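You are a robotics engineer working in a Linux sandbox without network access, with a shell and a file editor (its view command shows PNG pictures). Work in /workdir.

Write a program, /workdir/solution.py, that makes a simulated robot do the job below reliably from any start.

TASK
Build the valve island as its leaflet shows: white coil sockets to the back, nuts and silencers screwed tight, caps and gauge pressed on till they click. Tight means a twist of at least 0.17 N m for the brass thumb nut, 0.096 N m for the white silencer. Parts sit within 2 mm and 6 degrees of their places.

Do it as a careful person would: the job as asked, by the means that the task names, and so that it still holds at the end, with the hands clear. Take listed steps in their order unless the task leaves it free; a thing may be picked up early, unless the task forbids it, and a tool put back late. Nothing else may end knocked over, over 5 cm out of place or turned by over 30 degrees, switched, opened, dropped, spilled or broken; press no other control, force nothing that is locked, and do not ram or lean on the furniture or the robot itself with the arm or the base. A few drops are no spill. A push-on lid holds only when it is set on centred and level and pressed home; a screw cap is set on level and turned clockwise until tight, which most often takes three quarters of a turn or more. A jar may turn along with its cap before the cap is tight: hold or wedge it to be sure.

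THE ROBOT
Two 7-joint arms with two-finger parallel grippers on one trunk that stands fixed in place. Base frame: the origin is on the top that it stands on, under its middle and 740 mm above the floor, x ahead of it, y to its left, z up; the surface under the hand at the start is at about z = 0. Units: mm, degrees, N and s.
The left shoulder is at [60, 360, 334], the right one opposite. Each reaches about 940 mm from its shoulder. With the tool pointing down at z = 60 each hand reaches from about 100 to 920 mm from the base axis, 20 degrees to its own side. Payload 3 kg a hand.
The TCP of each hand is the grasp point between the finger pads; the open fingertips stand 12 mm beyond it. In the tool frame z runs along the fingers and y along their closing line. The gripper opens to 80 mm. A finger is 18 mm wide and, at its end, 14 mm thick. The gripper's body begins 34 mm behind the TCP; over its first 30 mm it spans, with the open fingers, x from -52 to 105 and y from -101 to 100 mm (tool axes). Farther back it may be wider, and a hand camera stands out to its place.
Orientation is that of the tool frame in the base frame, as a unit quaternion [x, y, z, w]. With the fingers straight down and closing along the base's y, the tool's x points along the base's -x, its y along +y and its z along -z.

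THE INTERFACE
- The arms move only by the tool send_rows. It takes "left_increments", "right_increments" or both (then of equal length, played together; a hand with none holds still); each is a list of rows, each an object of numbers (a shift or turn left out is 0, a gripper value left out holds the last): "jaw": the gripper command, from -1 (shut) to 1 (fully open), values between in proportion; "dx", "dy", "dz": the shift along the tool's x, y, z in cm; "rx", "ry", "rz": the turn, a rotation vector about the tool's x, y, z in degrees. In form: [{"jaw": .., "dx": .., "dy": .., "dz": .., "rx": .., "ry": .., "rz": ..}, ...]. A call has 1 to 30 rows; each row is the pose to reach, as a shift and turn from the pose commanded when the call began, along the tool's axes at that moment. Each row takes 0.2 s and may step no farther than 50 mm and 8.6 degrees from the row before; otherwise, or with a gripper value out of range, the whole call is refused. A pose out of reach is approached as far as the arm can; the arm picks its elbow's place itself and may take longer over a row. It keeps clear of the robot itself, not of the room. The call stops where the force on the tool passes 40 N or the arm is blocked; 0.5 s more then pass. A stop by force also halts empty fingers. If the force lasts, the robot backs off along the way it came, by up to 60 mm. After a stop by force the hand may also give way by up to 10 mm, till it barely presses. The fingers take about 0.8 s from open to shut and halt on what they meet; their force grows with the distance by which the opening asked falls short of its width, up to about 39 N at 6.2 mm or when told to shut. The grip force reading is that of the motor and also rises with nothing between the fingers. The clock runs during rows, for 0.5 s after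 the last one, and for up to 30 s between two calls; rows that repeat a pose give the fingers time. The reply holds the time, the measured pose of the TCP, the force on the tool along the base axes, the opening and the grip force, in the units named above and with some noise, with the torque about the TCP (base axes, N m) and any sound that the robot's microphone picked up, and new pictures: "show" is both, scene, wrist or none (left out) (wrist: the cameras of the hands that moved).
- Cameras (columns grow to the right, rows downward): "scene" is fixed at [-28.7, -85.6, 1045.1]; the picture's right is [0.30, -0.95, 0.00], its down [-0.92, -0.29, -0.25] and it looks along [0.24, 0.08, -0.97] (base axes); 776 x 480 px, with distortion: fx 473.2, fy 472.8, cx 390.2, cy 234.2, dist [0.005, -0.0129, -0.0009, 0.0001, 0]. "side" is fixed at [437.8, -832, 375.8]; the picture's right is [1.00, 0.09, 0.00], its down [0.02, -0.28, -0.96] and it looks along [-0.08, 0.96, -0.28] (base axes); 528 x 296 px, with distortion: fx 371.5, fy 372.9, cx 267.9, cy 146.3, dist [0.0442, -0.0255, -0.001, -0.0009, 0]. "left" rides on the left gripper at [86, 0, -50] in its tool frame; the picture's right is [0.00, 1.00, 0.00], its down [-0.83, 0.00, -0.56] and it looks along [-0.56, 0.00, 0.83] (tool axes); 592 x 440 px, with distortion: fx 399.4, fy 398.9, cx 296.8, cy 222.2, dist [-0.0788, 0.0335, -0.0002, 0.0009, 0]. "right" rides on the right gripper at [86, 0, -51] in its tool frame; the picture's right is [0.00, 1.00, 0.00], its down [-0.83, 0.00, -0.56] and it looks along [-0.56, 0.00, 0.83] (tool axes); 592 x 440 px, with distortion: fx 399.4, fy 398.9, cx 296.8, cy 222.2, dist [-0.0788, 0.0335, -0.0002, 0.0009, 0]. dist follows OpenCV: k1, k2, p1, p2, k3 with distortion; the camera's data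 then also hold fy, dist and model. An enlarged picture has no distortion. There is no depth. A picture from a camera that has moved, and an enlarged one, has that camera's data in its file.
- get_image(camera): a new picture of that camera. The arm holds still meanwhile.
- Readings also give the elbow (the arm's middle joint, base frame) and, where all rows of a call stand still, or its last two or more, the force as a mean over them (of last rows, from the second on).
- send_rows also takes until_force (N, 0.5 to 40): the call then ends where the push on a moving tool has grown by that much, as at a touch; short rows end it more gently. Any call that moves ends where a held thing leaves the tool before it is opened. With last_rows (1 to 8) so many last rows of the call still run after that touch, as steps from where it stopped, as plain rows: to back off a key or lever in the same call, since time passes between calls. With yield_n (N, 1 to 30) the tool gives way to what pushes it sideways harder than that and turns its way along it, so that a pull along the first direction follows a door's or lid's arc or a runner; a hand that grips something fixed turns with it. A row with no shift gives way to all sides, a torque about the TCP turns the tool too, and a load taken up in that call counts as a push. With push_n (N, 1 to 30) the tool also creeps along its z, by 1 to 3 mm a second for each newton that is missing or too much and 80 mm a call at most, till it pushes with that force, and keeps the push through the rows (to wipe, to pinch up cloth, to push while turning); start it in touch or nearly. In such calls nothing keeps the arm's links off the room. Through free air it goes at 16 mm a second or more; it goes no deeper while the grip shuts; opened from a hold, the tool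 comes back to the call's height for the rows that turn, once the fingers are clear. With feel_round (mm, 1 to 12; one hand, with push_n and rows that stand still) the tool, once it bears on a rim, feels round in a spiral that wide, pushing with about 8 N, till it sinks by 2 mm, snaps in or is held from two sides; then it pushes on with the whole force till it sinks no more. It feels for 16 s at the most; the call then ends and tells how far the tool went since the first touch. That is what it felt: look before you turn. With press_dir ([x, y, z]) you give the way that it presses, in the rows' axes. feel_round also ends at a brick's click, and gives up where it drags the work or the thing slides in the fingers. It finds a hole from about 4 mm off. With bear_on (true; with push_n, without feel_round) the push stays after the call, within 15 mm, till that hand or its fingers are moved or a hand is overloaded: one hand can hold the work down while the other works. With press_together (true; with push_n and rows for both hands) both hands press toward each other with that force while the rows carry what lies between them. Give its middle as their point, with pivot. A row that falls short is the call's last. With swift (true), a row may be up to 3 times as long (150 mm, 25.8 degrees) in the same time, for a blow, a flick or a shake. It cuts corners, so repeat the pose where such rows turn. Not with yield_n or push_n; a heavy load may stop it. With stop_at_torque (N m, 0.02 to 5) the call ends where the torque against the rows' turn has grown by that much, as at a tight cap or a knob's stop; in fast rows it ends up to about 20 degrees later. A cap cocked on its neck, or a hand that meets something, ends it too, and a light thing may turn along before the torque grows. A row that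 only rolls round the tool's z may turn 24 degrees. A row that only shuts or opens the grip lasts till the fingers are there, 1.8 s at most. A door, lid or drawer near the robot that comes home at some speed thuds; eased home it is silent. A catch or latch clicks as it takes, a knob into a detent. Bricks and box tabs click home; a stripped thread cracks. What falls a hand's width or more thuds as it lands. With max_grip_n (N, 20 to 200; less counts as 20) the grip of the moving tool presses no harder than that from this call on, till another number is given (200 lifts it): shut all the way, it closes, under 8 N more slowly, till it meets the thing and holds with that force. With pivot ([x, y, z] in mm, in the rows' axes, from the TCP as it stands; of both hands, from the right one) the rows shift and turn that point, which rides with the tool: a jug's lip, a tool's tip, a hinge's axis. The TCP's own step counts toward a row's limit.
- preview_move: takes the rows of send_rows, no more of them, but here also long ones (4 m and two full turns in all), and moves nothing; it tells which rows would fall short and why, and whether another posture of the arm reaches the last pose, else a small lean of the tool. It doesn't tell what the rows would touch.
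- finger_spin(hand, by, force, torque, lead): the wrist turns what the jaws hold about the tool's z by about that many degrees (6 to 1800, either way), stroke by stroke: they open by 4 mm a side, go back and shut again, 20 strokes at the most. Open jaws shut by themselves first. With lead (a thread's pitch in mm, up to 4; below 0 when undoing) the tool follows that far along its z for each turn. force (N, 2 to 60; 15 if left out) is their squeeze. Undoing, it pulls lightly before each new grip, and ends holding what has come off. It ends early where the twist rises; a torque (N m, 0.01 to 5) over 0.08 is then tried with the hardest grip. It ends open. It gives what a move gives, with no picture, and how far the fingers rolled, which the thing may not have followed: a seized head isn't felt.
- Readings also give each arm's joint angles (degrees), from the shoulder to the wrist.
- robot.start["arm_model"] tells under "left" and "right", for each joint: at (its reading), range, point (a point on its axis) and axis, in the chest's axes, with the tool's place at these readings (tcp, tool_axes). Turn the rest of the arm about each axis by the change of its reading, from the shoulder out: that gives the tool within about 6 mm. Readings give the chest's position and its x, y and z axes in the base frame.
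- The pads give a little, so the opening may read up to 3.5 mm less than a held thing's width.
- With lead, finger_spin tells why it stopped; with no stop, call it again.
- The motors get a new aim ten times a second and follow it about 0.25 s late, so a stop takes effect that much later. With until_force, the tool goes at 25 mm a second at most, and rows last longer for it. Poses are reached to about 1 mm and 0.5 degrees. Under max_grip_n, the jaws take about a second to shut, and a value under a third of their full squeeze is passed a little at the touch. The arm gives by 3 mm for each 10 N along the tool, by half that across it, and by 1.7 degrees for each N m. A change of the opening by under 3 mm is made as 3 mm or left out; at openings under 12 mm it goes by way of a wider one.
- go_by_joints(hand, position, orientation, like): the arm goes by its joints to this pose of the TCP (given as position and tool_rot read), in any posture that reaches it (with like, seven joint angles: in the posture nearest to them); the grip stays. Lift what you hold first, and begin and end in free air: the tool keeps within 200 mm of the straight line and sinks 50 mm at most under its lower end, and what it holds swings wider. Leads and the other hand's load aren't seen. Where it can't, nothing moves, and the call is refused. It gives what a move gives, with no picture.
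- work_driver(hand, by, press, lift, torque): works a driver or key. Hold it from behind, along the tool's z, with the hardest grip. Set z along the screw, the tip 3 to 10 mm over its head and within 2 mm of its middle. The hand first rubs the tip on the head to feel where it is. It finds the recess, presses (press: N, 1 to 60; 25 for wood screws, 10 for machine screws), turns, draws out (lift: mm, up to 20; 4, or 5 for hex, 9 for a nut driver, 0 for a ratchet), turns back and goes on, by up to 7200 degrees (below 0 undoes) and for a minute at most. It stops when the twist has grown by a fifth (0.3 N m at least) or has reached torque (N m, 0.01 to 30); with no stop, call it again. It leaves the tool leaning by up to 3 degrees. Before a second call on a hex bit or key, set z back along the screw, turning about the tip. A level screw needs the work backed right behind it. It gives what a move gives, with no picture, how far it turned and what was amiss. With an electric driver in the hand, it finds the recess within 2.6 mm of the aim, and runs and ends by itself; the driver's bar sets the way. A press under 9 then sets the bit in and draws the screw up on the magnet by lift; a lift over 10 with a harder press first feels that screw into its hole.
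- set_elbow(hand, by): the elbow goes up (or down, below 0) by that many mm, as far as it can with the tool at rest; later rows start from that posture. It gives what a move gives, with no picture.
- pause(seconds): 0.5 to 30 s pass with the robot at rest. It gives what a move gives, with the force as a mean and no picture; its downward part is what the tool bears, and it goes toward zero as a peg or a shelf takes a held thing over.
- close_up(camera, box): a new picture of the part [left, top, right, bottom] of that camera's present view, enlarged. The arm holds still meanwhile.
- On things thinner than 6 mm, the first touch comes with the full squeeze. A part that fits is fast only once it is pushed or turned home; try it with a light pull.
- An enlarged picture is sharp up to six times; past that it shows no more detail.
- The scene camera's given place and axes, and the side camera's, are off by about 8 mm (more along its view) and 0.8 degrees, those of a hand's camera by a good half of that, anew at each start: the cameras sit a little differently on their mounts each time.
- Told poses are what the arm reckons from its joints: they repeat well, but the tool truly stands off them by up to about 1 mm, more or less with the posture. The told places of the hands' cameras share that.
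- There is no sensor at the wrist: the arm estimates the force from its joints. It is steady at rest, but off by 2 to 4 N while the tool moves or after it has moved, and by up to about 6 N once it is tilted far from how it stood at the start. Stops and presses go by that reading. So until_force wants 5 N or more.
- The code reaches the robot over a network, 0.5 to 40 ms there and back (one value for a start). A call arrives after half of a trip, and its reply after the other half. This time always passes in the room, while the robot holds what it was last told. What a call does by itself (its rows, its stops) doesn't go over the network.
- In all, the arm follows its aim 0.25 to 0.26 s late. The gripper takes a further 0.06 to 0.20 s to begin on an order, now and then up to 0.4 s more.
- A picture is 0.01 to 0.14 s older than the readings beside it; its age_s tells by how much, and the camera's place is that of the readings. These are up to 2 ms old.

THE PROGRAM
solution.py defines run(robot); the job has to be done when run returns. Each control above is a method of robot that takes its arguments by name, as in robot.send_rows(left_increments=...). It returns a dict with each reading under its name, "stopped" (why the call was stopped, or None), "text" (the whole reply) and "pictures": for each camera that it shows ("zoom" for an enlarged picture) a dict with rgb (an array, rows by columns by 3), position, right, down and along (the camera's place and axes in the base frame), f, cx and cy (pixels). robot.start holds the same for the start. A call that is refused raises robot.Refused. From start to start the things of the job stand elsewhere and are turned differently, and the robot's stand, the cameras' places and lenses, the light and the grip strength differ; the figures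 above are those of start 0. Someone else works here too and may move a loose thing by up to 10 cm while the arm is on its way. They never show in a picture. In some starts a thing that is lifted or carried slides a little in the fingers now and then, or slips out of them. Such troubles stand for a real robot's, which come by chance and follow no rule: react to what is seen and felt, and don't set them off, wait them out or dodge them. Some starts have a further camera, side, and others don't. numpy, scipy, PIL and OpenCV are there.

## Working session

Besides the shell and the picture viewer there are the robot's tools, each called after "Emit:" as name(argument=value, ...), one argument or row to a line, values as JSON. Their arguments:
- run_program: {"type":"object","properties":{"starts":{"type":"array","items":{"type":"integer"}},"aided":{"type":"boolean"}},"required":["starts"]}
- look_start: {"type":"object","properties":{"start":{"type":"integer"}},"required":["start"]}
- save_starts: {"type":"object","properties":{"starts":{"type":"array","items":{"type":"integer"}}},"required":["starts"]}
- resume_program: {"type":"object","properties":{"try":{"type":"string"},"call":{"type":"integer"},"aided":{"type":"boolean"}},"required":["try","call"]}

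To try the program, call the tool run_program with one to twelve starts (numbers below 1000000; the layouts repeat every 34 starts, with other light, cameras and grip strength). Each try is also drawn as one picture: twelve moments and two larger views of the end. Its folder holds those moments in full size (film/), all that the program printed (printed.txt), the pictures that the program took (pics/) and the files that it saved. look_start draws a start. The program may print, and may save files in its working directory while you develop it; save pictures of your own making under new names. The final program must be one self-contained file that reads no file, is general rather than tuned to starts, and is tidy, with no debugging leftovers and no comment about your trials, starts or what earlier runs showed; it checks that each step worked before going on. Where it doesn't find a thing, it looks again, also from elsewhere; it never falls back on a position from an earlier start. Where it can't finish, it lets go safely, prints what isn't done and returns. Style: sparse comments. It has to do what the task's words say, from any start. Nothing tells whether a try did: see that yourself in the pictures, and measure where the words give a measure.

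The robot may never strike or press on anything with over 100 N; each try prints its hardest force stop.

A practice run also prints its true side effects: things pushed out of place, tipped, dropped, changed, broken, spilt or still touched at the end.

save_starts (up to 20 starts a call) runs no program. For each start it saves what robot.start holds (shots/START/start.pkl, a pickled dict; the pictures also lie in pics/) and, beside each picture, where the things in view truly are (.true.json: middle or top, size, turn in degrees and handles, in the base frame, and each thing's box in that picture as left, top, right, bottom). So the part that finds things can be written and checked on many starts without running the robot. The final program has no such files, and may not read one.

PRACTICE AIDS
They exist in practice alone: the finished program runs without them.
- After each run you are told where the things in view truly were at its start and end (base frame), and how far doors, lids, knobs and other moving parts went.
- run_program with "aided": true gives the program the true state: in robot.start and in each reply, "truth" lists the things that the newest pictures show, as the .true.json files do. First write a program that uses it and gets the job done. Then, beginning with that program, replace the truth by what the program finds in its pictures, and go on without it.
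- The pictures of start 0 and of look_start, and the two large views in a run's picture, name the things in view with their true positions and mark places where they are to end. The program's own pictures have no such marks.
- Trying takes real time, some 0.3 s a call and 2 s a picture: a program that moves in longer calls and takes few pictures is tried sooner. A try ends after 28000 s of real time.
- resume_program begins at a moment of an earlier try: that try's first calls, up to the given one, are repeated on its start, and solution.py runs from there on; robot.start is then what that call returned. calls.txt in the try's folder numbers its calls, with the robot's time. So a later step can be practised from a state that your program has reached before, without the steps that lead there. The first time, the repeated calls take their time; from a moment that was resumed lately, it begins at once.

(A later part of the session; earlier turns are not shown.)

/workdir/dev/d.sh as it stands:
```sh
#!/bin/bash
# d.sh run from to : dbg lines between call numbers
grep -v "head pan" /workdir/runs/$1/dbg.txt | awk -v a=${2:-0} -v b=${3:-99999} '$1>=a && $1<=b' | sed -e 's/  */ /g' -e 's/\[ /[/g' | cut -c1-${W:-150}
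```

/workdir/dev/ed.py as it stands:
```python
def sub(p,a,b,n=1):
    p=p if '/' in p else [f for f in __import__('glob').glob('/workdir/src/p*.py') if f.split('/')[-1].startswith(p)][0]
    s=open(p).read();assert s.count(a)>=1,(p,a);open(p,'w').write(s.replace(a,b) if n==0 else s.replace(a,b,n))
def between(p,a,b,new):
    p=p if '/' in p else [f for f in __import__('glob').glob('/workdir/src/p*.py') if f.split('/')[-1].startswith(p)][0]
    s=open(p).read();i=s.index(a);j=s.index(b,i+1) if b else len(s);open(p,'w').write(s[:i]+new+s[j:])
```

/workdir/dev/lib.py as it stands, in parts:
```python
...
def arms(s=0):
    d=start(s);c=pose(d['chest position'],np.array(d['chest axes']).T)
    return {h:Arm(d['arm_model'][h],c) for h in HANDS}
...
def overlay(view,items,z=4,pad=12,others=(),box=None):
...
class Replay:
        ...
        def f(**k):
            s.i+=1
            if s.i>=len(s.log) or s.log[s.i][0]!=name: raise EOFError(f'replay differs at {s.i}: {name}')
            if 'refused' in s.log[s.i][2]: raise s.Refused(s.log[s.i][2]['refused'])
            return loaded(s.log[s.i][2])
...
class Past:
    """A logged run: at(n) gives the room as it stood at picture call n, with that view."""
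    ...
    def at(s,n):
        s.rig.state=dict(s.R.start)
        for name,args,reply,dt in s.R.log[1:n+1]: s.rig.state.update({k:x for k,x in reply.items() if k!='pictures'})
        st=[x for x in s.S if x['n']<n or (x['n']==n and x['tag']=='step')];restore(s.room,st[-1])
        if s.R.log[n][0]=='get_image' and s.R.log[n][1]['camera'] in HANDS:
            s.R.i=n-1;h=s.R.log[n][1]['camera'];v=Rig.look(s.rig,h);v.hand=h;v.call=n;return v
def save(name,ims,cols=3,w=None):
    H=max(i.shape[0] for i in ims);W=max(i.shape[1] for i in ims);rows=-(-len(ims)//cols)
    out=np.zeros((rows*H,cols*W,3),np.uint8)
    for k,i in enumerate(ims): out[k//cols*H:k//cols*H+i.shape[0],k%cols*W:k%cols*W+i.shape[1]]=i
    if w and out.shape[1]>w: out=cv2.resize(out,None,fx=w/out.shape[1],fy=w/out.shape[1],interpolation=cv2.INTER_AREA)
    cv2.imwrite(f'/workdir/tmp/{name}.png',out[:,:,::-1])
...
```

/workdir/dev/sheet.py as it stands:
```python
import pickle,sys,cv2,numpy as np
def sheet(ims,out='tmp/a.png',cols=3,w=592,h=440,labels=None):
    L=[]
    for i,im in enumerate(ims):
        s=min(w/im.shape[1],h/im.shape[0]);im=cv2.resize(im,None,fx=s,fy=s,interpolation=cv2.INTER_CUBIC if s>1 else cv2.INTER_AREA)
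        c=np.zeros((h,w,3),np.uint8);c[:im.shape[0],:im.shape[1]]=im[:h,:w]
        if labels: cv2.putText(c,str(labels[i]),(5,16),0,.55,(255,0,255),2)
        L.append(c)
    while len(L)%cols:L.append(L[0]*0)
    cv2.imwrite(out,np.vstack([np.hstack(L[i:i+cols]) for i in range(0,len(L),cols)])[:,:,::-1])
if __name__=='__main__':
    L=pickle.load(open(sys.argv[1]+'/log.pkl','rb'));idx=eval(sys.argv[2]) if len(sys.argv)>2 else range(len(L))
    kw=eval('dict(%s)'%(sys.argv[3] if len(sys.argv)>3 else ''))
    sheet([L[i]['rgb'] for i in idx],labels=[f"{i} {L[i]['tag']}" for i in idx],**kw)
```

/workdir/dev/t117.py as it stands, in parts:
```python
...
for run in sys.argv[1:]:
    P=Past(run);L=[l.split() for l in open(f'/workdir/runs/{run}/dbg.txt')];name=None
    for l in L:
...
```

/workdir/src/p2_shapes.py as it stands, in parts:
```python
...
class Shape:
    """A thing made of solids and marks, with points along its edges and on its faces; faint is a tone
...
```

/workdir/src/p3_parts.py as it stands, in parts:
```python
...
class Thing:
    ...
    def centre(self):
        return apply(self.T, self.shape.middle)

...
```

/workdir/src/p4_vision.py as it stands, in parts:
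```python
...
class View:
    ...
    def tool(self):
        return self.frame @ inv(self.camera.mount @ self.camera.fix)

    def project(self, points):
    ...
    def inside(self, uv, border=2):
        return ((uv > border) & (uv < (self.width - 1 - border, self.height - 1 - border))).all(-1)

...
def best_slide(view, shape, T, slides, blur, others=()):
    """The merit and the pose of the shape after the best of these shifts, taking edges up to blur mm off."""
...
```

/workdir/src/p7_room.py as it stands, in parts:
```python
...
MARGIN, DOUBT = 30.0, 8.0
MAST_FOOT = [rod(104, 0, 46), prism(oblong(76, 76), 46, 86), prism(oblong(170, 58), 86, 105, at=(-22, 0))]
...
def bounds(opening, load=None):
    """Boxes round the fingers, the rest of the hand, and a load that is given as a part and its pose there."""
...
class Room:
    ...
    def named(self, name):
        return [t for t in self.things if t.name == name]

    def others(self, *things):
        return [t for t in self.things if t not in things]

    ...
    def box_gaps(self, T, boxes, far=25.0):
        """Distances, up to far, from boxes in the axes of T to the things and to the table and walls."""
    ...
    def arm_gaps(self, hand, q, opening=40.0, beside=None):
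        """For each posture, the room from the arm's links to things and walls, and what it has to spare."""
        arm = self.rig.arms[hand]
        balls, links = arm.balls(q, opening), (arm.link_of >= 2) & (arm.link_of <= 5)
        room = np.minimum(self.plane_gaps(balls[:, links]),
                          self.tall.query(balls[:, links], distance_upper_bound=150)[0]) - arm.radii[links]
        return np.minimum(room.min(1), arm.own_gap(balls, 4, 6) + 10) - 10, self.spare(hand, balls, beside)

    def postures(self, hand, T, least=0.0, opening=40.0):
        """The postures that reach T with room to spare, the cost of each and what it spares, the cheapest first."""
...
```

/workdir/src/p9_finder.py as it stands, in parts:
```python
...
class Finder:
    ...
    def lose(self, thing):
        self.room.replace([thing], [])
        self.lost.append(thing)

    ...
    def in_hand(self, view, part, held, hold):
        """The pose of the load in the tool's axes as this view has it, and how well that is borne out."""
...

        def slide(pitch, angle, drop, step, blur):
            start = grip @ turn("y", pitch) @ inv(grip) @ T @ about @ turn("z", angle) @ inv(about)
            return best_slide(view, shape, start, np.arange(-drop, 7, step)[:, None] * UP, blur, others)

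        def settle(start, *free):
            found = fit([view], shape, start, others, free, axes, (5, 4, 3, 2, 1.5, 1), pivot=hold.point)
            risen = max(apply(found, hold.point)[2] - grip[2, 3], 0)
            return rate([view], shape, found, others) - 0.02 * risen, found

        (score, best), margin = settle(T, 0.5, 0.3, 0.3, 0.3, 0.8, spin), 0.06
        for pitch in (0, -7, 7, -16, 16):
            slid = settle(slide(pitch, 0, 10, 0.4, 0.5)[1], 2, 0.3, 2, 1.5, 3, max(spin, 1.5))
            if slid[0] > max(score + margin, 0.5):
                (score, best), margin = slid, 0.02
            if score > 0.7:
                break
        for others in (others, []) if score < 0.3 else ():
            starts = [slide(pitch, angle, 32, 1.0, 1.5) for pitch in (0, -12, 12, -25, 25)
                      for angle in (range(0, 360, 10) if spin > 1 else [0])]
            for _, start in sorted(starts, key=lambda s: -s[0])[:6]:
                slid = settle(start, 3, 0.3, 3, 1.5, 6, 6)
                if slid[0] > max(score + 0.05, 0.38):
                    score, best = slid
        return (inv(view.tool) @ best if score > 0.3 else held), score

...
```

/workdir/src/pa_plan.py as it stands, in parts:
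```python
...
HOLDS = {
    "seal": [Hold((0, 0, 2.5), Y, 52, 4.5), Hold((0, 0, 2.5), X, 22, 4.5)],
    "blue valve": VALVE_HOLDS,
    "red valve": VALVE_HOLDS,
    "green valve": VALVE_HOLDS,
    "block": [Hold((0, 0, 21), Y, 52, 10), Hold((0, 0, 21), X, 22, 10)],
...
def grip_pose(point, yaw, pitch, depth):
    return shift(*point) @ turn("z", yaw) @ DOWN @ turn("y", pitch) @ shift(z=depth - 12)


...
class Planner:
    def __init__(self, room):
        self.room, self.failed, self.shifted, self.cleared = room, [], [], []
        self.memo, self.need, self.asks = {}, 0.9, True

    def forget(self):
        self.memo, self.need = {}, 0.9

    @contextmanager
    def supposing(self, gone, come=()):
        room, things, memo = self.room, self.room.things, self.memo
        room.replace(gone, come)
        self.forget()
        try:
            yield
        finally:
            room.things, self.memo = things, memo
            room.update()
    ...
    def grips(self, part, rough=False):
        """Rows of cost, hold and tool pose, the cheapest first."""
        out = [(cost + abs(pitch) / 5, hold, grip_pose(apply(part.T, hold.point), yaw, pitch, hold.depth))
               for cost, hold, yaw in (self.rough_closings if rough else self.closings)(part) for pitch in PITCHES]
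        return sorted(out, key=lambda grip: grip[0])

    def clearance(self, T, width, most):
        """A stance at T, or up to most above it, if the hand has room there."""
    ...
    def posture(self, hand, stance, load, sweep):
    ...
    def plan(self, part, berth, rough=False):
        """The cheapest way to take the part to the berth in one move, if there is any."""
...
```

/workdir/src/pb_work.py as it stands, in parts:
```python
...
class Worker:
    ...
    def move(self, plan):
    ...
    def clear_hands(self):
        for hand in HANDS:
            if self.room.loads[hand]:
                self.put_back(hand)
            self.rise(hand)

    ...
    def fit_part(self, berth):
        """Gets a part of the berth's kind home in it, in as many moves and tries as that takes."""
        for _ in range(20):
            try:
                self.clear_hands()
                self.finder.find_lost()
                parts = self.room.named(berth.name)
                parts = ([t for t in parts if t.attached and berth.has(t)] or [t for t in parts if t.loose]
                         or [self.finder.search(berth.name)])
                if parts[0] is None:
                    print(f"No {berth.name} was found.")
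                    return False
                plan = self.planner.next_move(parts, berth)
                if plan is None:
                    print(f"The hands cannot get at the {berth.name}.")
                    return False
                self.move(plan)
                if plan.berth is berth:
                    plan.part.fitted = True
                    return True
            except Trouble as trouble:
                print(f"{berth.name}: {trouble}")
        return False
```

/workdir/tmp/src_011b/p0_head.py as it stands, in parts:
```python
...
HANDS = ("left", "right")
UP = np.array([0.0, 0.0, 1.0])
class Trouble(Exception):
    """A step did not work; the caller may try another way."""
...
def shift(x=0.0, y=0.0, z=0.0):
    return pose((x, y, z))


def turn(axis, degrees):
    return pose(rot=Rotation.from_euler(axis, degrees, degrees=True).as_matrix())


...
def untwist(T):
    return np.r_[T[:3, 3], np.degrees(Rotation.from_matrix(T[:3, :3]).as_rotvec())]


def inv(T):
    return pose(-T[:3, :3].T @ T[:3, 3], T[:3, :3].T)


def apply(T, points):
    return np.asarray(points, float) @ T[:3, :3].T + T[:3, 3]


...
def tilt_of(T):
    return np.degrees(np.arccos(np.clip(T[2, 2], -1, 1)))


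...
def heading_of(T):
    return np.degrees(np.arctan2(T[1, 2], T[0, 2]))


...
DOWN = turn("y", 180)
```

```bash
cd /workdir/dev; for r in 47 58; do n=$(grep "bar is not home" ../runs/011_start$r/dbg.txt | cut -d' ' -f1); W=170 ./d.sh 011_start$r $((n-45)) $((n+50)) | grep -v "go_by_joints was\|declined\|denied"; echo; done; n=$(grep "no way to set" ../runs/011_start55/dbg.txt | cut -d' ' -f1); W=170 ./d.sh 011_start55 $((n-60)) $((n+80)) | grep -v "go_by_joints was\|declined\|denied"
```

```text
420 > send_rows {'stopped': 'stopped in row 6 (right hand): the held thing left the tool; the comma', 'stopped in row 6 (right hand)': 'the held thing left the tool; the 
420 TROUBLE the green valve slipped out of the fingers
421 search green valve [360.77 190.63 103.43]
424 inspect [361. 191. 15.] 0.79
424 found [363. 189. 34.] 0 0.79
424 plan right at [363. 189. 34.] tilt 0 slant 0 0 w 9 23 lift 0.0 0.0 cost 6.81 to manifold green valve
429 confirm [0.3 0.06 0.58] 0.74
438 in_hand [-0.34 0.29 -0.21 -0.1 0.37 -0.12] 0.63 op [18.5, 8.5]
438 drift [0.05 0.04 -0.23 -0. ]
440 peck 0.44
443 drift [-0.08 0.01 -0.21 0.01]
443 verify [-0.03 0.4 0. 0.17 -0.08 0.04] 0.76
443 STEP bar t 564.6
443 plan right at [399. 395. 18.] tilt 0 slant 10 10 w 16 30 lift 0.0 2.0 cost 12.12 to manifold bar
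449 confirm [-2.73 0.55 -0.07] 0.96
458 in_hand [-2.83 0.2 0.2 0.02 -0.05 0.03] 0.8 op [18.5, 15.3]
458 drift [0.25 -0.31 -0.28 0.55]
460 peck 3.87
463 drift [-0.03 0.26 -0.05 0.1 ]
463 TROUBLE the bar is not home
463 plan right at [278. 129. 72.] tilt 2 slant 0 3 w 16 30 lift 0.0 1.0 cost 5.82 to manifold bar
468 confirm [-0.4 -0.08 0.09] 0.89
476 in_hand [-0.85 0.16 0.21 0.03 -0.55 0.11] 0.9 op [18.5, 15.3]
476 drift [0.18 0.01 0.27 0.02]
480 peck 2.67
481 > send_rows {'stopped': 'stopped in row 3 (right hand): it sank and bears again, or is held fro', 'the right tool went since the first touch': '[-0.3, -0.9, -2.7]', '
481 # send_rows [10.06 -15.35 50.42] op 15.3 stopped in row 3 (right hand): it sank and bears again, or i 
484 drift [0.03 0.03 0.06 0.01]
484 verify [-0.22 0.12 0.63 0.04 0.86 -0.01] 0.89
484 STEP nut t 634.5
491 plan right at [457. 170. 7.] tilt 0 slant 0 0 w 24.5 38.5 lift 0.0 0.0 cost 3.81 to manifold nut
497 confirm [0. 0.48 -3.98] 0.69
505 in_hand [0.16 0.23 0.14 -0.02 -0.04 0.01] 0.73 op [18.5, 24.2]
505 drift [0.01 -0.51 -0.28 -0.02]
508 stop 6.39
508 peck 6.39
509 # finger_spin [-88.64 -15.45 63.7 ] op 38.0 540.0 5 
511 # finger_spin [-88.24 -15.45 63.1 ] op 37.3 540.0 5 
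513 # finger_spin [-88.17 -15.16 62.65] op 37.3 501.0 5 

417 confirm [0.04 -0.85 0.27] 0.75
426 in_hand [-0.19 0.31 -0.04 0.01 0.83 0.5 ] 0.74 op [22.6, 8.4]
426 drift [-0.47 -0.13 0.38 0.04]
428 peck 0.14
431 drift [-0.26 -0.11 0.09 0.06]
431 verify [0.46 0.06 0. -0.93 -0.07 0.17] 0.79
431 STEP bar t 486.4
431 plan left at [445. 505. 18.] tilt 0 slant 10 10 w 16 30 lift 0.0 2.0 cost 20.74 to manifold bar
439 confirm [-0.24 -0.4 -0. ] 0.96
449 in_hand [-0.01 0.26 0.06 -0.01 0.08 0.09] 0.62 op [15.4, 22.6]
449 drift [-0.08 -0.17 -0.28 -0. ]
452 peck 2.04
455 drift [-0.35 0.15 -0.14 -0.02]
455 TROUBLE the bar is not home
455 plan right at [278. 230. 72.] tilt 1 slant 0 1 w 16 30 lift 0.0 0.0 cost 4.22 to manifold bar
463 confirm [-0.68 -0.24 -0.08] 0.9
471 in_hand [-0.01 0.04 0.26 -0. -0.91 0.13] 0.67 op [29.6, 15.4]
471 drift [-0.42 -0.45 -0.28 0.01]
473 peck 1.0
476 drift [-0.29 -0.25 0.06 0.01]
476 verify [0.25 0.05 1.29 -0.04 -0.68 0.22] 0.97
476 STEP nut t 559.5

529 plan right at [174. 219. 34.] tilt 0 slant 10 10 w 9 23 lift 0.0 0.0 cost 11.54 to manifold red valve
535 confirm [0.37 -0.7 -0.23] 0.71
546 in_hand [1.19 0.09 -1.44 0.19 -1.21 1.22] 0.63 op [65.8, 8.5]
546 drift [-0.01 0.02 0.13 0.01]
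548 peck 1.08
551 drift [-0.05 0.03 0.1 -0.03]
551 verify [0.03 -0.79 0.82 -0.33 -0.65 0.05] 0.55
551 STEP green valve t 456.2
551 plan left at [542. 284. 34.] tilt 0 slant 20 20 w 9 23 lift 0.0 0.0 cost 15.82 to manifold green valve
560 confirm [-0.43 0.16 -0.5 ] 0.83
572 stop 5.2
573 in_hand [0. 0. 0. 0. 0. 0.] 0.07 op [8.0, 23.5]
573 drift [-0.29 -0.27 0.22 0.15]
575 stop 13.77
577 stop 24.18
577 peck None
583 stop 4.8
584 in_hand [0. 0. 0. 0. 0. 0.] 0.06 op [8.0, 23.5]
584 drift [-0.29 -0.27 0.17 0.16]
586 stop 13.63
588 stop 24.13
588 peck None
589 TROUBLE no way to set the green valve down
598 stop 23.11
600 plan left at [542. 284. 34.] tilt 0 slant 20 20 w 9 23 lift 0.0 0.0 cost 16.16 to manifold green valve
605 confirm [1.53 0.27 0.28] 0.7
608 > send_rows {'stopped': 'stopped in row 7 (left hand): the held thing left the tool; the comman', 'stopped in row 7 (left hand)': 'the held thing left the tool; the c
608 TROUBLE the green valve slipped out of the fingers
609 search green valve [552.87 301.26 110.73]
617 inspect [553. 301. 15.] 0.62
617 found [572. 265. 34.] 0 0.62
633 plan left at [572. 265. 34.] tilt 0 slant 40 40 w 9 23 lift 0.0 0.0 cost 26.91 to (array([200., 280., -0.]), 0, 0) green valve
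640 confirm [-0.88 0.02 0.43] 0.84
```

```bash
cd /workdir/dev; cat > t119.py <<'EOF'
from lib import *
P=Past('011_start55');ims=[]
for n in (573,584):
    v=P.at(n);part,held=P.room.loads[v.hand];ims.append(overlay(v,[(part.shape,v.tool@held)],z=1,box=(0,0,592,440)))
save('a',ims,2)
EOF
rm -f ../tmp/a.png; timeout 200 python3 t119.py; (timeout 1500 python3 t71.py 011_start44 011_start49 011_start53 011_start39 > ../tmp/w1.txt 2>&1 &) 
```

```text
(no output)
```

View /workdir/tmp/a.png

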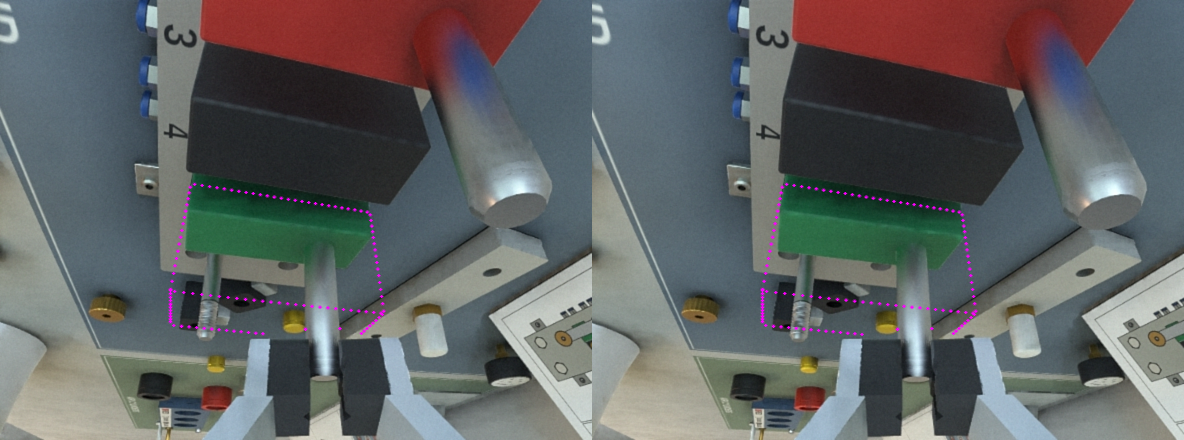

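```bash
cd /workdir/dev; cat > e7.py <<'EOF'
from ed import *
sub('p9','''        def slide(pitch, angle, drop, step, blur):
            start = grip @ turn("y", pitch) @ inv(grip) @ T @ about @ turn("z", angle) @ inv(about)
            return best_slide(view, shape, start, np.arange(-drop, 7, step)[:, None] * UP, blur, others)
''','''        def slide(pitch, angle, drop, step, blur):
            start = shift(z=-drop) @ grip @ turn("y", pitch) @ inv(grip) @ T @ about @ turn("z", angle) @ inv(about)
            return best_slide(view, shape, start, np.arange(-8, 8, step)[:, None] * UP, blur, others)
''')
sub('p9','slide(pitch, 0, 10, 0.4, 0.5)','slide(pitch, 0, 2, 0.4, 0.5)')
sub('p9','''            starts = [slide(pitch, angle, 32, 1.0, 1.5) for pitch in (0, -12, 12, -25, 25)
''','''            starts = [slide(pitch, angle, drop, 1.0, 1.5) for pitch in (0, -12, 12, -25, 25) for drop in (2, 14, 26)
''')
sub('p9','key=lambda s: -s[0])[:6]:\n                slid','key=lambda s: -s[0])[:10]:\n                slid')
EOF
python3 e7.py; cat > t120.py <<'EOF'
from lib import *
for run in sys.argv[1:]:
    P=Past(run);L=[l.split() for l in open(f'/workdir/runs/{run}/dbg.txt')]
    for l in L:
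        if len(l)>2 and l[1]=='plan': w=float(l[l.index('w')+1])
        if len(l)>2 and l[1]=='in_hand':
            x=[float(a) for a in re.findall(r'-?\d+\.\d*',' '.join(l))]
            if x[6]<.45 or np.abs(x[:3]).max()>5:
                v=P.at(int(l[0]));part,held=P.room.loads[v.hand];hold=[h for h in HOLDS[part.name] if h.width==w][0];t=time.time()
                r,s=P.F.in_hand(v,part,held,hold);print(run[-2:],l[0],part.name,np.array(x[:7]).round(1),'->',np.r_[apply(r,hold[0])-apply(held,hold[0]),untwist(r@inv(held))[3:],s].round(1),'%.0fs'%(time.time()-t))
EOF
timeout 500 python3 t120.py 011_start{55,49,39,42,44,45,47,48,53,56,57,58}; cat ../tmp/w1.txt
```

```text
55 573 green valve [0.  0.  0.  0.  0.  0.  0.1] -> [ 7.7 -0.1 23.1 -0.5  0.1 -1.2  0.9] 4s
55 584 green valve [0.  0.  0.  0.  0.  0.  0.1] -> [ 7.4 -0.1 23.1 -0.6 -0.4 -1.1  0.9] 4s
55 1015 cap [0. 0. 0. 0. 0. 0. 0.] -> [0. 0. 0. 0. 0. 0. 0.] 1s
55 1084 silencer [-0.2  0.  -0.2  0.   0.3  0.   0.4] -> [-0.2  0.  -0.2  0.1  0.4  0.   0.4] 0s
49 234 block [ 5.6 -0.   3.8 -0.3  3.2 -0.2  0.6] -> [ 5.1 -0.2  8.5  0.9 -5.3  0.2  0.5] 0s
49 1474 cap [ 0.4  0.1  0.2  0.  -0.2  0.   0.4] -> [ 0.4  0.1  0.2  0.  -0.2  0.   0.4] 0s
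49 1776 gauge [ 0.1 -0.   0.  -0.   3.   0.2  0.4] -> [-0.2  0.   0.6 -0.1  3.9  0.1  0.5] 0s
39 1419 silencer [0.  0.  0.  0.  0.  0.  0.3] -> [0.  0.  0.  0.  0.  0.  0.3] 1s
39 1756 silencer [-0.2  0.2 -0.6  0.   0.2  0.   0.4] -> [-0.2  0.2 -0.6  0.   0.2  0.   0.4] 0s
42 367 seal [-0.4  0.3 -0.2  0.4  0.2 -0.3  0.3] -> [-0.4  0.3 -0.2  0.4  0.2 -0.3  0.3] 0s
42 529 nut [-0.2  0.3  0.   0.   0.5  0.   0.4] -> [-0.2  0.3  0.   0.   0.5  0.   0.4] 0s
42 1430 silencer [0.  0.  0.  0.  0.  0.  0.2] -> [0.  0.  0.  0.  0.  0.  0.2] 1s
44 191 seal [-0.6  0.2 -0.3  1.  -0.2 -0.6  0.4] -> [-0.6  0.2 -0.3  1.  -0.2 -0.6  0.4] 0s
44 1101 cap [ 0.7  0.2  0.3  0.  -0.2  0.   0.4] -> [ 0.7  0.2  0.3  0.  -0.2  0.   0.4] 0s
44 1146 cap [ 0.1  0.2  0.   0.   0.1 -0.   0.4] -> [ 0.1  0.2  0.   0.   0.1 -0.   0.4] 0s
45 461 seal [-0.1  0.1 -0.4  1.  -0.3 -0.6  0.4] -> [-0.1  0.1 -0.4  1.  -0.3 -0.6  0.4] 0s
45 627 blue valve [-0.1  0.  -0.  -0.   0.   1.1  0.4] -> [-0.1  0.  -0.  -0.   0.   1.1  0.4] 0s
45 1137 cap [ 0.5  0.1  0.2  0.  -0.2 -0.   0.4] -> [ 0.5  0.1  0.2  0.  -0.2 -0.   0.4] 0s
47 860 cap [-0.1  0.  -0.1  0.   0.  -0.   0.4] -> [-0.1  0.1 -0.1  0.   0.1 -0.   0.4] 0s
47 1081 gauge [ 0.1  0.2 -0.1  0.   0.3  0.   0.4] -> [ 0.1  0.1 -0.1  0.   0.3  0.   0.4] 0s
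53 1655 cap [ 0.1  0.   0.1  0.  -0.2 -0.   0.4] -> [ 0.1  0.   0.1  0.  -0.1 -0.   0.4] 0s
56 1233 gauge [-0.4  0.2 -0.2  0.   0.2  0.   0.4] -> [-0.4  0.2 -0.1  0.   0.2  0.   0.4] 0s
57 770 cap [ 0.6  0.1  0.4  0.  -0.4 -0.   0.3] -> [ 0.6  0.1  0.4  0.  -0.5 -0.   0.3] 0s
57 885 silencer [ 0.4  0.3  0.8  0.  -0.2  0.   0.4] -> [ 0.4  0.3  0.8  0.  -0.2  0.   0.4] 0s
57 965 gauge [0.  0.  0.  0.  0.  0.  0.2] -> [0.  0.  0.  0.  0.  0.  0.2] 1s
58 1176 cap [ 0.3  0.1  0.1 -0.  -0.1  0.   0.4] -> [ 0.3  0.1  0.1 -0.  -0.1  0.   0.4] 0s
58 1197 cap [ 0.2  0.1  0.   0.   0.  -0.   0.4] -> [ 0.2  0.1  0.   0.   0.  -0.   0.4] 0s
== 011_start44
  (clearing check 13s)
  block : right block [-270. -129.] tilt 0 sl 50 w 27 ROUGH eff 35.2 49.8 to [371. 147.] 2s
  silencer : left silencer [181. 186.] tilt 90 sl 0 w 40  eff 5.9 12.3 to [344. 118.] 1s
  silencer : left silencer [350. 107.] tilt 90 sl 20 w 18  eff 9.1 22.0 to manifold 2s
 cpu 37
== 011_start49
```

```bash
cd /workdir/dev; cat > t119.py <<'EOF'
from lib import *
ims=[]
for run,n in (('55',1015),('42',1430),('57',965),('39',1419)):
    P=Past('011_start'+run);v=P.at(n);part,held=P.room.loads[v.hand];ims.append(overlay(v,[(part.shape,v.tool@held)],z=1.2,box=(120,160,472,440)))
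save('a',ims,2)
EOF
rm -f ../tmp/a.png; timeout 200 python3 t119.py; W=170 ./d.sh 011_start55 1000 1030; cat ../tmp/w1.txt
```

```text
1007 confirm [0.74 -0.03 -4.78] 0.91
1015 in_hand [0. 0. 0. 0. 0. 0.] 0.04 op [35.8, 16.5]
1015 drift [-0.12 0.13 -0.07 0.18]
1018 stop 8.75
1018 peck 4.75
1019 > send_rows {'heard': 'snap'}
1019 # send_rows 22 [-51.15 13.15 81.23] op 16.8 snap
1022 drift [0.19 0.58 0.23 0.09]
1022 verify [-0.04 -0.01 0.76 0.22 -0.38 -0. ] 0.68
1022 STEP cap t 1397.3
1022 plan left at [353. -223. 7.] tilt 0 slant 0 0 w 18 32 lift 0.0 0.0 cost 4.22 to manifold cap
1030 confirm [-0.04 -0.25 2.61] 0.92
== 011_start44
  (clearing check 13s)
  block : right block [-270. -129.] tilt 0 sl 50 w 27 ROUGH eff 35.2 49.8 to [371. 147.] 2s
  silencer : left silencer [181. 186.] tilt 90 sl 0 w 40  eff 5.9 12.3 to [344. 118.] 1s
  silencer : left silencer [350. 107.] tilt 90 sl 20 w 18  eff 9.1 22.0 to manifold 2s
 cpu 37
== 011_start49
```

View /workdir/tmp/a.png

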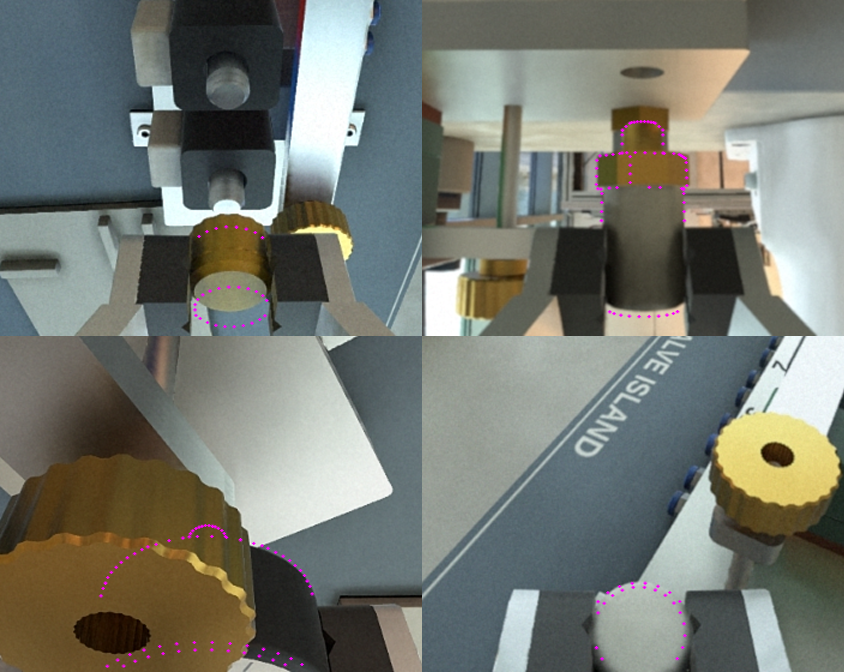

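```bash
cd /workdir/dev; cat > e8.py <<'EOF'
from ed import *
sub('pb','''        for _ in range(20):
            try:
                self.clear_hands()''','''        second_looks = 2
        for _ in range(24):
            try:
                self.clear_hands()''')
sub('pb','''                if plan is None:
                    print(f"The hands cannot get at the {berth.name}.")
                    return False
                self.move(plan)
                if plan.berth is berth:''','''                if plan is None:
                    if (second_looks := second_looks - 1) < 0:
                        return False
                    self.planner.start_afresh()
                    for part in parts:
                        if not part.attached:
                            self.finder.lose(part)
                    raise Trouble("the hands cannot get at it")
                self.move(plan)
                if plan.berth is berth:''')
sub('pa','''    @contextmanager
    def supposing''','''    def start_afresh(self):
        self.failed, self.shifted, self.room.barred = [], [], []

    @contextmanager
    def supposing''')
EOF
python3 e8.py; sleep 120; cat ../tmp/w1.txt
```

```text
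== 011_start44
  (clearing check 13s)
  block : right block [-270. -129.] tilt 0 sl 50 w 27 ROUGH eff 35.2 49.8 to [371. 147.] 2s
  silencer : left silencer [181. 186.] tilt 90 sl 0 w 40  eff 5.9 12.3 to [344. 118.] 1s
  silencer : left silencer [350. 107.] tilt 90 sl 20 w 18  eff 9.1 22.0 to manifold 2s
 cpu 37
== 011_start49
  (clearing check 15s)
  green valve : left green valve [-379. -177.] tilt 0 sl 50 w 26 ROUGH eff 38.2 49.3 to [340. 128.] 3s
  silencer : left silencer [167. 163.] tilt 90 sl 10 w 18  eff 5.4 19.9 to manifold 0s
 cpu 43
== 011_start53
  (clearing check 11s)
  red valve : left red valve [-318. -276.] tilt 0 sl 40 w 9  eff 14.4 23.7 to manifold 2s
  green valve : right green valve [-157. -108.] tilt 0 sl 30 w 9  eff 23.9 30.7 to manifold 0s
 FAIL cap [array([ 234., -215.,  -21.])] 1s
  silencer : right silencer [  60. -123.] tilt 90 sl 0 w 40  eff 7.6 9.5 to [238.  27.] 1s
  silencer : left silencer [250.  27.] tilt 90 sl 20 w 18  eff 8.0 20.5 to manifold 2s
 cpu 40
== 011_start39
 clear before green valve left silencer [-13. -79.] tilt 90 sl 10 w 18  eff 15.1 30.9 to [-130.  134.] 1s
  silencer : left silencer [177. 186.] tilt 90 sl 10 w 40  eff 11.2 13.4 to [228. -32.] 1s
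  silencer : right silencer [-119.  128.] tilt 90 sl 10 w 18  eff 6.7 22.2 to manifold 2s
  silencer : left silencer [240. -32.] tilt 90 sl 20 w 18  eff 12.6 29.1 to manifold 1s
 cpu 36
```

```bash
cd /workdir/dev; cat > t121.py <<'EOF'
from lib import *
import collections
np.set_printoptions(precision=0)
run,name=sys.argv[1:3];at=np.array(eval(sys.argv[3]),float)
P=Past(run);n=[x['n'] for x in P.S if x['tag']=='step'][int(sys.argv[4]) if len(sys.argv)>4 else 0];P.at(n);room=P.room;room.allows=lambda h,T:True
pl=Planner(room);part=min(room.named(name),key=lambda t:np.linalg.norm(t.centre[:2]-at));print(part.centre,[(t.name,t.centre) for t in room.others(part) if np.linalg.norm(t.centre-part.centre)<120])
for rough in(0,1):
    C=collections.Counter();ex={}
    for base,hold,T in pl.grips(part,rough):
        st=pl.clearance(T,hold.width,3. if rough else 5.)
        if not st: C['room']+=1;continue
        for h in HANDS:
            q=room.rig.arms[h].postures(st.T,6.)
            if not len(q): k='ik'
            else:
                g,s=room.arm_gaps(h,q,st.opening)
                k='gap' if g.max()<=0 else 'spare' if np.minimum(g,s+DOUBT).max()<=0 else 'ok' if pl.posture(h,copy.copy(st),None,0) else 'way'
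                ex.setdefault((h,k),[]).append((round(tilt_of(T@DOWN)),round(heading_of(T)),round(g.max()),round(s.max())))
            C[h,k]+=1
    print(rough,dict(C));[print(k,v[:6]) for k,v in ex.items()]
EOF
timeout 300 python3 t121.py 011_start53 cap "(78,-4)"
```

```text
[78. -4.  7.] [('nut', array([155.,  27.,   7.]))]
0 {'room': 312}
1 {'room': 936}
```

```bash
cd /workdir/dev; cat > t122.py <<'EOF'
from lib import *
P=Past('011_start53');n=[x['n'] for x in P.S if x['tag']=='step'][0];P.at(n);room=P.room
for yaw in (0,180):
  for pitch in (-40,-30,-20,0,20,30,40):
    T=grip_pose((78,-4,8),yaw,pitch,6.5);g,f=room.box_gaps(T,bounds(23));print(yaw,pitch,T[:3,2].round(1),g.round(),f.min().round())
print(len(room.stand),Shape(MAST_FOOT,spacing=4).cloud.min(0),Shape(MAST_FOOT,spacing=4).cloud.max(0))
EOF
timeout 100 python3 t122.py
```

```text
0 -40 [ 0.6  0.  -0.8] [  3.   4.  -3.   2.   4.  -2. -12. -23. -14. -11.   2.  -1. -31. -23.] -25.0
0 -30 [ 0.5  0.  -0.9] [  3.   6.  -1.   2.   6.   1. -11. -23.  -9.  -5.  -3.   3. -19. -13.] -7.0
0 -20 [ 0.3  0.  -0.9] [  3.   7.   4.   2.   7.   5.  -7. -23.   4.   2.   4.   5.  -8.  -4.] -1.0
0 0 [ 0.  0. -1.] [  3.   8.  16.   2.   8.  17.   3. -17.  25.   9.  11.  -8.  12.  12.] 2.0
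0 20 [-0.3  0.  -0.9] [ 3.  7. 19.  2.  7. 19. 18.  9. 25. -4. -1. -7. 23. 25.] -1.0
0 30 [-0.5  0.  -0.9] [ 3.  7. 19.  2.  7. 19. 25. 20. 13. -9. -4. -6. 25. 25.] -2.0
0 40 [-0.6  0.  -0.8] [  3.   7.  19.   2.   6.  19.  22.  21.   0. -14.  -0.   2.  25.  25.] -3.0
180 -40 [-0.6  0.  -0.8] [ 2.  6. 19.  3.  7. 19. 22. 21. 10.  4. 25. 13. 25. 25.] -25.0
180 -30 [-0.5  0.  -0.9] [ 2.  7. 19.  3.  7. 19. 25. 20. -0.  2. 21. 20. 25. 25.] -7.0
180 -20 [-0.3  0.  -0.9] [  2.   7.  19.   3.   7.  19.  18.   9. -11.   4.  20.  25.  23.  25.] -1.0
180 0 [-0.  0. -1.] [  2.   8.  17.   3.   8.  16.   3. -17. -14.  25.  25.  25.  12.  12.] 2.0
180 20 [ 0.3 -0.  -0.9] [  2.   7.   5.   3.   7.   4.  -7. -23.  -0.  25.  25.   6.  -8.  -4.] -1.0
180 30 [ 0.5 -0.  -0.9] [  2.   6.   1.   3.   6.  -1. -11. -23.   7.  25.  25.  -7. -19. -13.] -2.0
180 40 [ 0.6 -0.  -0.8] [  2.   4.  -2.   3.   4.  -3. -12. -23.   9.  20.  25.  -7. -31. -23.] -3.0
6830 [-107.  -52.    0.] [ 63.  52. 105.]
```

```bash
cd /workdir/dev; cat t90.py | head -20; timeout 100 python3 t90.py | cut -c1-220; cat probe2.py | head -70
```

```text
from lib import *
for s in eval(sys.argv[1]):
    print(s,[(t['name'][:9],[round(x) for x in t['centre'][:2]]) for t in things(s) if min(np.hypot(*(np.array(t['centre'][:2])-b)) for b in ((0,0),(60,360),(60,-360)))<190])


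def run(robot):
    import os, pickle, time
    s = int(os.getcwd().split("start")[-1]); rng = np.random.default_rng(s); t0 = time.time()
    rig = Rig(robot); room = Room(rig)
    with open(f"/workdir/runs/011_start{s}/states.pkl", "rb") as f:
        while (st := pickle.load(f))["tag"] != "step": pass
    def th(name, T, score, fitted, solids):
        shape = Shape([Solid([(c[c[:, 2] == z, :2], z) for z in np.unique(c[:, 2])]) for c in solids], (), 3.) if solids else None
        return Thing(name, T, score, shape)
    room.island = st["island"]; room.table = room.island[2, 3] - DECK; room.things = [th(*t) for t in st["things"]]; room.update()
    out = open("probe.pkl", "wb"); n = 0
    def clear(hand, A, B):
        boxes = bounds(rig.opening(hand))
        a = untwist(inv(A) @ B)
        return all(min(g.min() - 6, f.min() - 1) > 0 for k in np.linspace(0, 1, 9) for g, f in [room.box_gaps(A @ twist(k * a), boxes)])
    while time.time() - t0 < 400:
        hand = HANDS[rng.integers(2)] if n % 5 == 0 else hand; kind = ("own", "other", "other", "mast", "mast")[rng.integers(5)]
        c = {"own": rig.arms[hand].shoulder, "other": rig.arms[other(hand)].shoulder, "mast": np.zeros(3)}[kind] * (1, 1, 0)
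        bearing = rng.uniform(-125, 125); o = apply(turn("z", bearing), X)
        pitch = rng.choice([20, 30, 40, 50, 60, -20, -30, -40]); R = turn("z", bearing + rng.normal(0, 25)) @ DOWN @ turn("y", pitch)
        if R[:3, 2] @ o > 0.1: R = turn("z", 180) @ R
        A = shift(*c + (150 if kind == "mast" else 200) * o + 130 * UP) @ R
        q, cost = room.postures(hand, A, 5)
        if not len(q) or room.leeway(hand, q[:1]).min() < -8: continue
        n += 1
        try:
            room.barred.clear(); room.park(other(hand)); rig.jaws(hand, rng.choice([20, 28, 32, 40, 60]))
            room.travel(hand, q[0], A)
        except Trouble as e: continue
        for k in range(14):
            o2 = apply(turn("z", rng.normal(0, 20)), o); z = rng.uniform(12, 50); R2 = turn("z", rng.normal(0, 20)) @ R
            P = [shift(*c + r * o2 + z * UP) @ R2 for r in ((130, 20) if kind == "mast" else (180, 70))]
            m = rig.moves(hand, P, 10); text = rig.preview(hand, m)
            pickle.dump(dict(kind=kind, h=hand, q0=rig.joints(hand), T0=rig.tool(hand), rows=m, text=text, op=rig.opening(hand), qo=rig.joints(other(hand))), out); out.flush()Traceback (most recent call last):
  File "/workdir/dev/t90.py", line 2, in <module>
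    for s in eval(sys.argv[1]):
                  ~~~~~~~~^^^
IndexError: list index out of range
```

```bash
cd /workdir/dev; timeout 100 python3 t90.py "range(34)" | grep -v "\[\]$" | cut -c1-220; cat > t123.py <<'EOF'
from lib import *
P=Past('011_start53');ims=[]
for n in P.pics[:40]:
    if P.R.log[n][1]['camera'] not in HANDS: continue
    try: v=P.at(n)
    except Exception: continue
    if v.inside(v.project(np.array([30,0,60.])),40): 
        ims.append(overlay(v,[(Shape(MAST_FOOT,spacing=6),np.eye(4))],z=1.1,box=(0,0,592,440)));print(n,v.eye)
save('a',ims[:4],2)
EOF
rm -f ../tmp/a.png; timeout 200 python3 t123.py
```

```text
0 [('red valve', [191, 319]), ('green val', [162, 233]), ('solenoid ', [156, -100]), ('solenoid ', [189, -304]), ('brass thu', [140, -215])]
1 [('blue valv', [90, 176]), ('green val', [133, 64]), ('black bla', [231, 402]), ('solenoid ', [180, -58]), ('brass thu', [132, -115])]
2 [('solenoid ', [172, -61]), ('brass thu', [120, -94]), ('yellow co', [141, 95])]
3 [('green val', [151, 284]), ('solenoid ', [190, -264]), ('brass thu', [108, 2])]
5 [('green val', [205, 375]), ('solenoid ', [178, -242]), ('brass thu', [225, -444]), ('yellow co', [58, -100])]
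7 [('blue valv', [118, -59]), ('green val', [123, 251]), ('black bla', [128, 83]), ('solenoid ', [174, -279]), ('brass thu', [239, -411])]
8 [('blue valv', [159, 54]), ('black bla', [33, 100]), ('solenoid ', [201, -284]), ('brass thu', [180, -332])]
9 [('green val', [84, -6]), ('black bla', [64, 192]), ('yellow co', [150, -11])]
10 [('blue valv', [244, 323]), ('green val', [124, 47]), ('black bla', [161, 301])]
11 [('blue valv', [198, 237]), ('black bla', [118, 15]), ('brass thu', [123, -228]), ('yellow co', [175, -30])]
12 [('green val', [-35, 213]), ('black bla', [108, 178]), ('solenoid ', [140, -93]), ('brass thu', [138, 82]), ('brass thu', [64, -78])]
13 [('red valve', [129, 478]), ('brass thu', [93, -64])]
14 [('green val', [178, 435]), ('black bla', [194, 323]), ('brass thu', [113, -239]), ('yellow co', [94, -87])]
15 [('green val', [116, 460])]
16 [('solenoid ', [157, -42]), ('yellow co', [124, 6])]
17 [('blue valv', [224, 285]), ('solenoid ', [157, -206])]
18 [('red valve', [124, 98]), ('solenoid ', [171, -224]), ('brass thu', [132, -123])]
19 [('green val', [185, 387]), ('brass thu', [181, 222]), ('brass thu', [155, 27]), ('yellow co', [78, -4])]
20 [('yellow co', [153, 2])]
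21 [('red valve', [174, 219])]
22 [('green val', [243, 409]), ('solenoid ', [158, 86]), ('brass thu', [151, -29])]
23 [('orange se', [225, 267])]
24 [('brass thu', [54, 171]), ('brass thu', [75, 81])]
25 [('blue valv', [221, 306]), ('green val', [113, 31]), ('solenoid ', [242, -321]), ('brass thu', [162, -51]), ('brass thu', [211, -371])]
26 [('green val', [90, 41]), ('black bla', [35, 161]), ('solenoid ', [185, -273]), ('brass thu', [122, -204])]
27 [('red valve', [204, 396]), ('green val', [88, 210])]
28 [('green val', [94, 209]), ('solenoid ', [190, -261]), ('brass thu', [199, -324])]
29 [('solenoid ', [168, 46]), ('brass thu', [214, 289])]
30 [('blue valv', [232, 311]), ('black bla', [176, 217]), ('yellow co', [159, -35])]
31 [('green val', [129, 195])]
32 [('red valve', [237, 409]), ('green val', [182, 248]), ('brass thu', [170, 17]), ('brass thu', [163, -43])]
33 [('blue valv', [165, 62]), ('green val', [134, 235])]
32 [253.1  46.3 438.9]
59 [ 250.8 -212.9  438.5]
```

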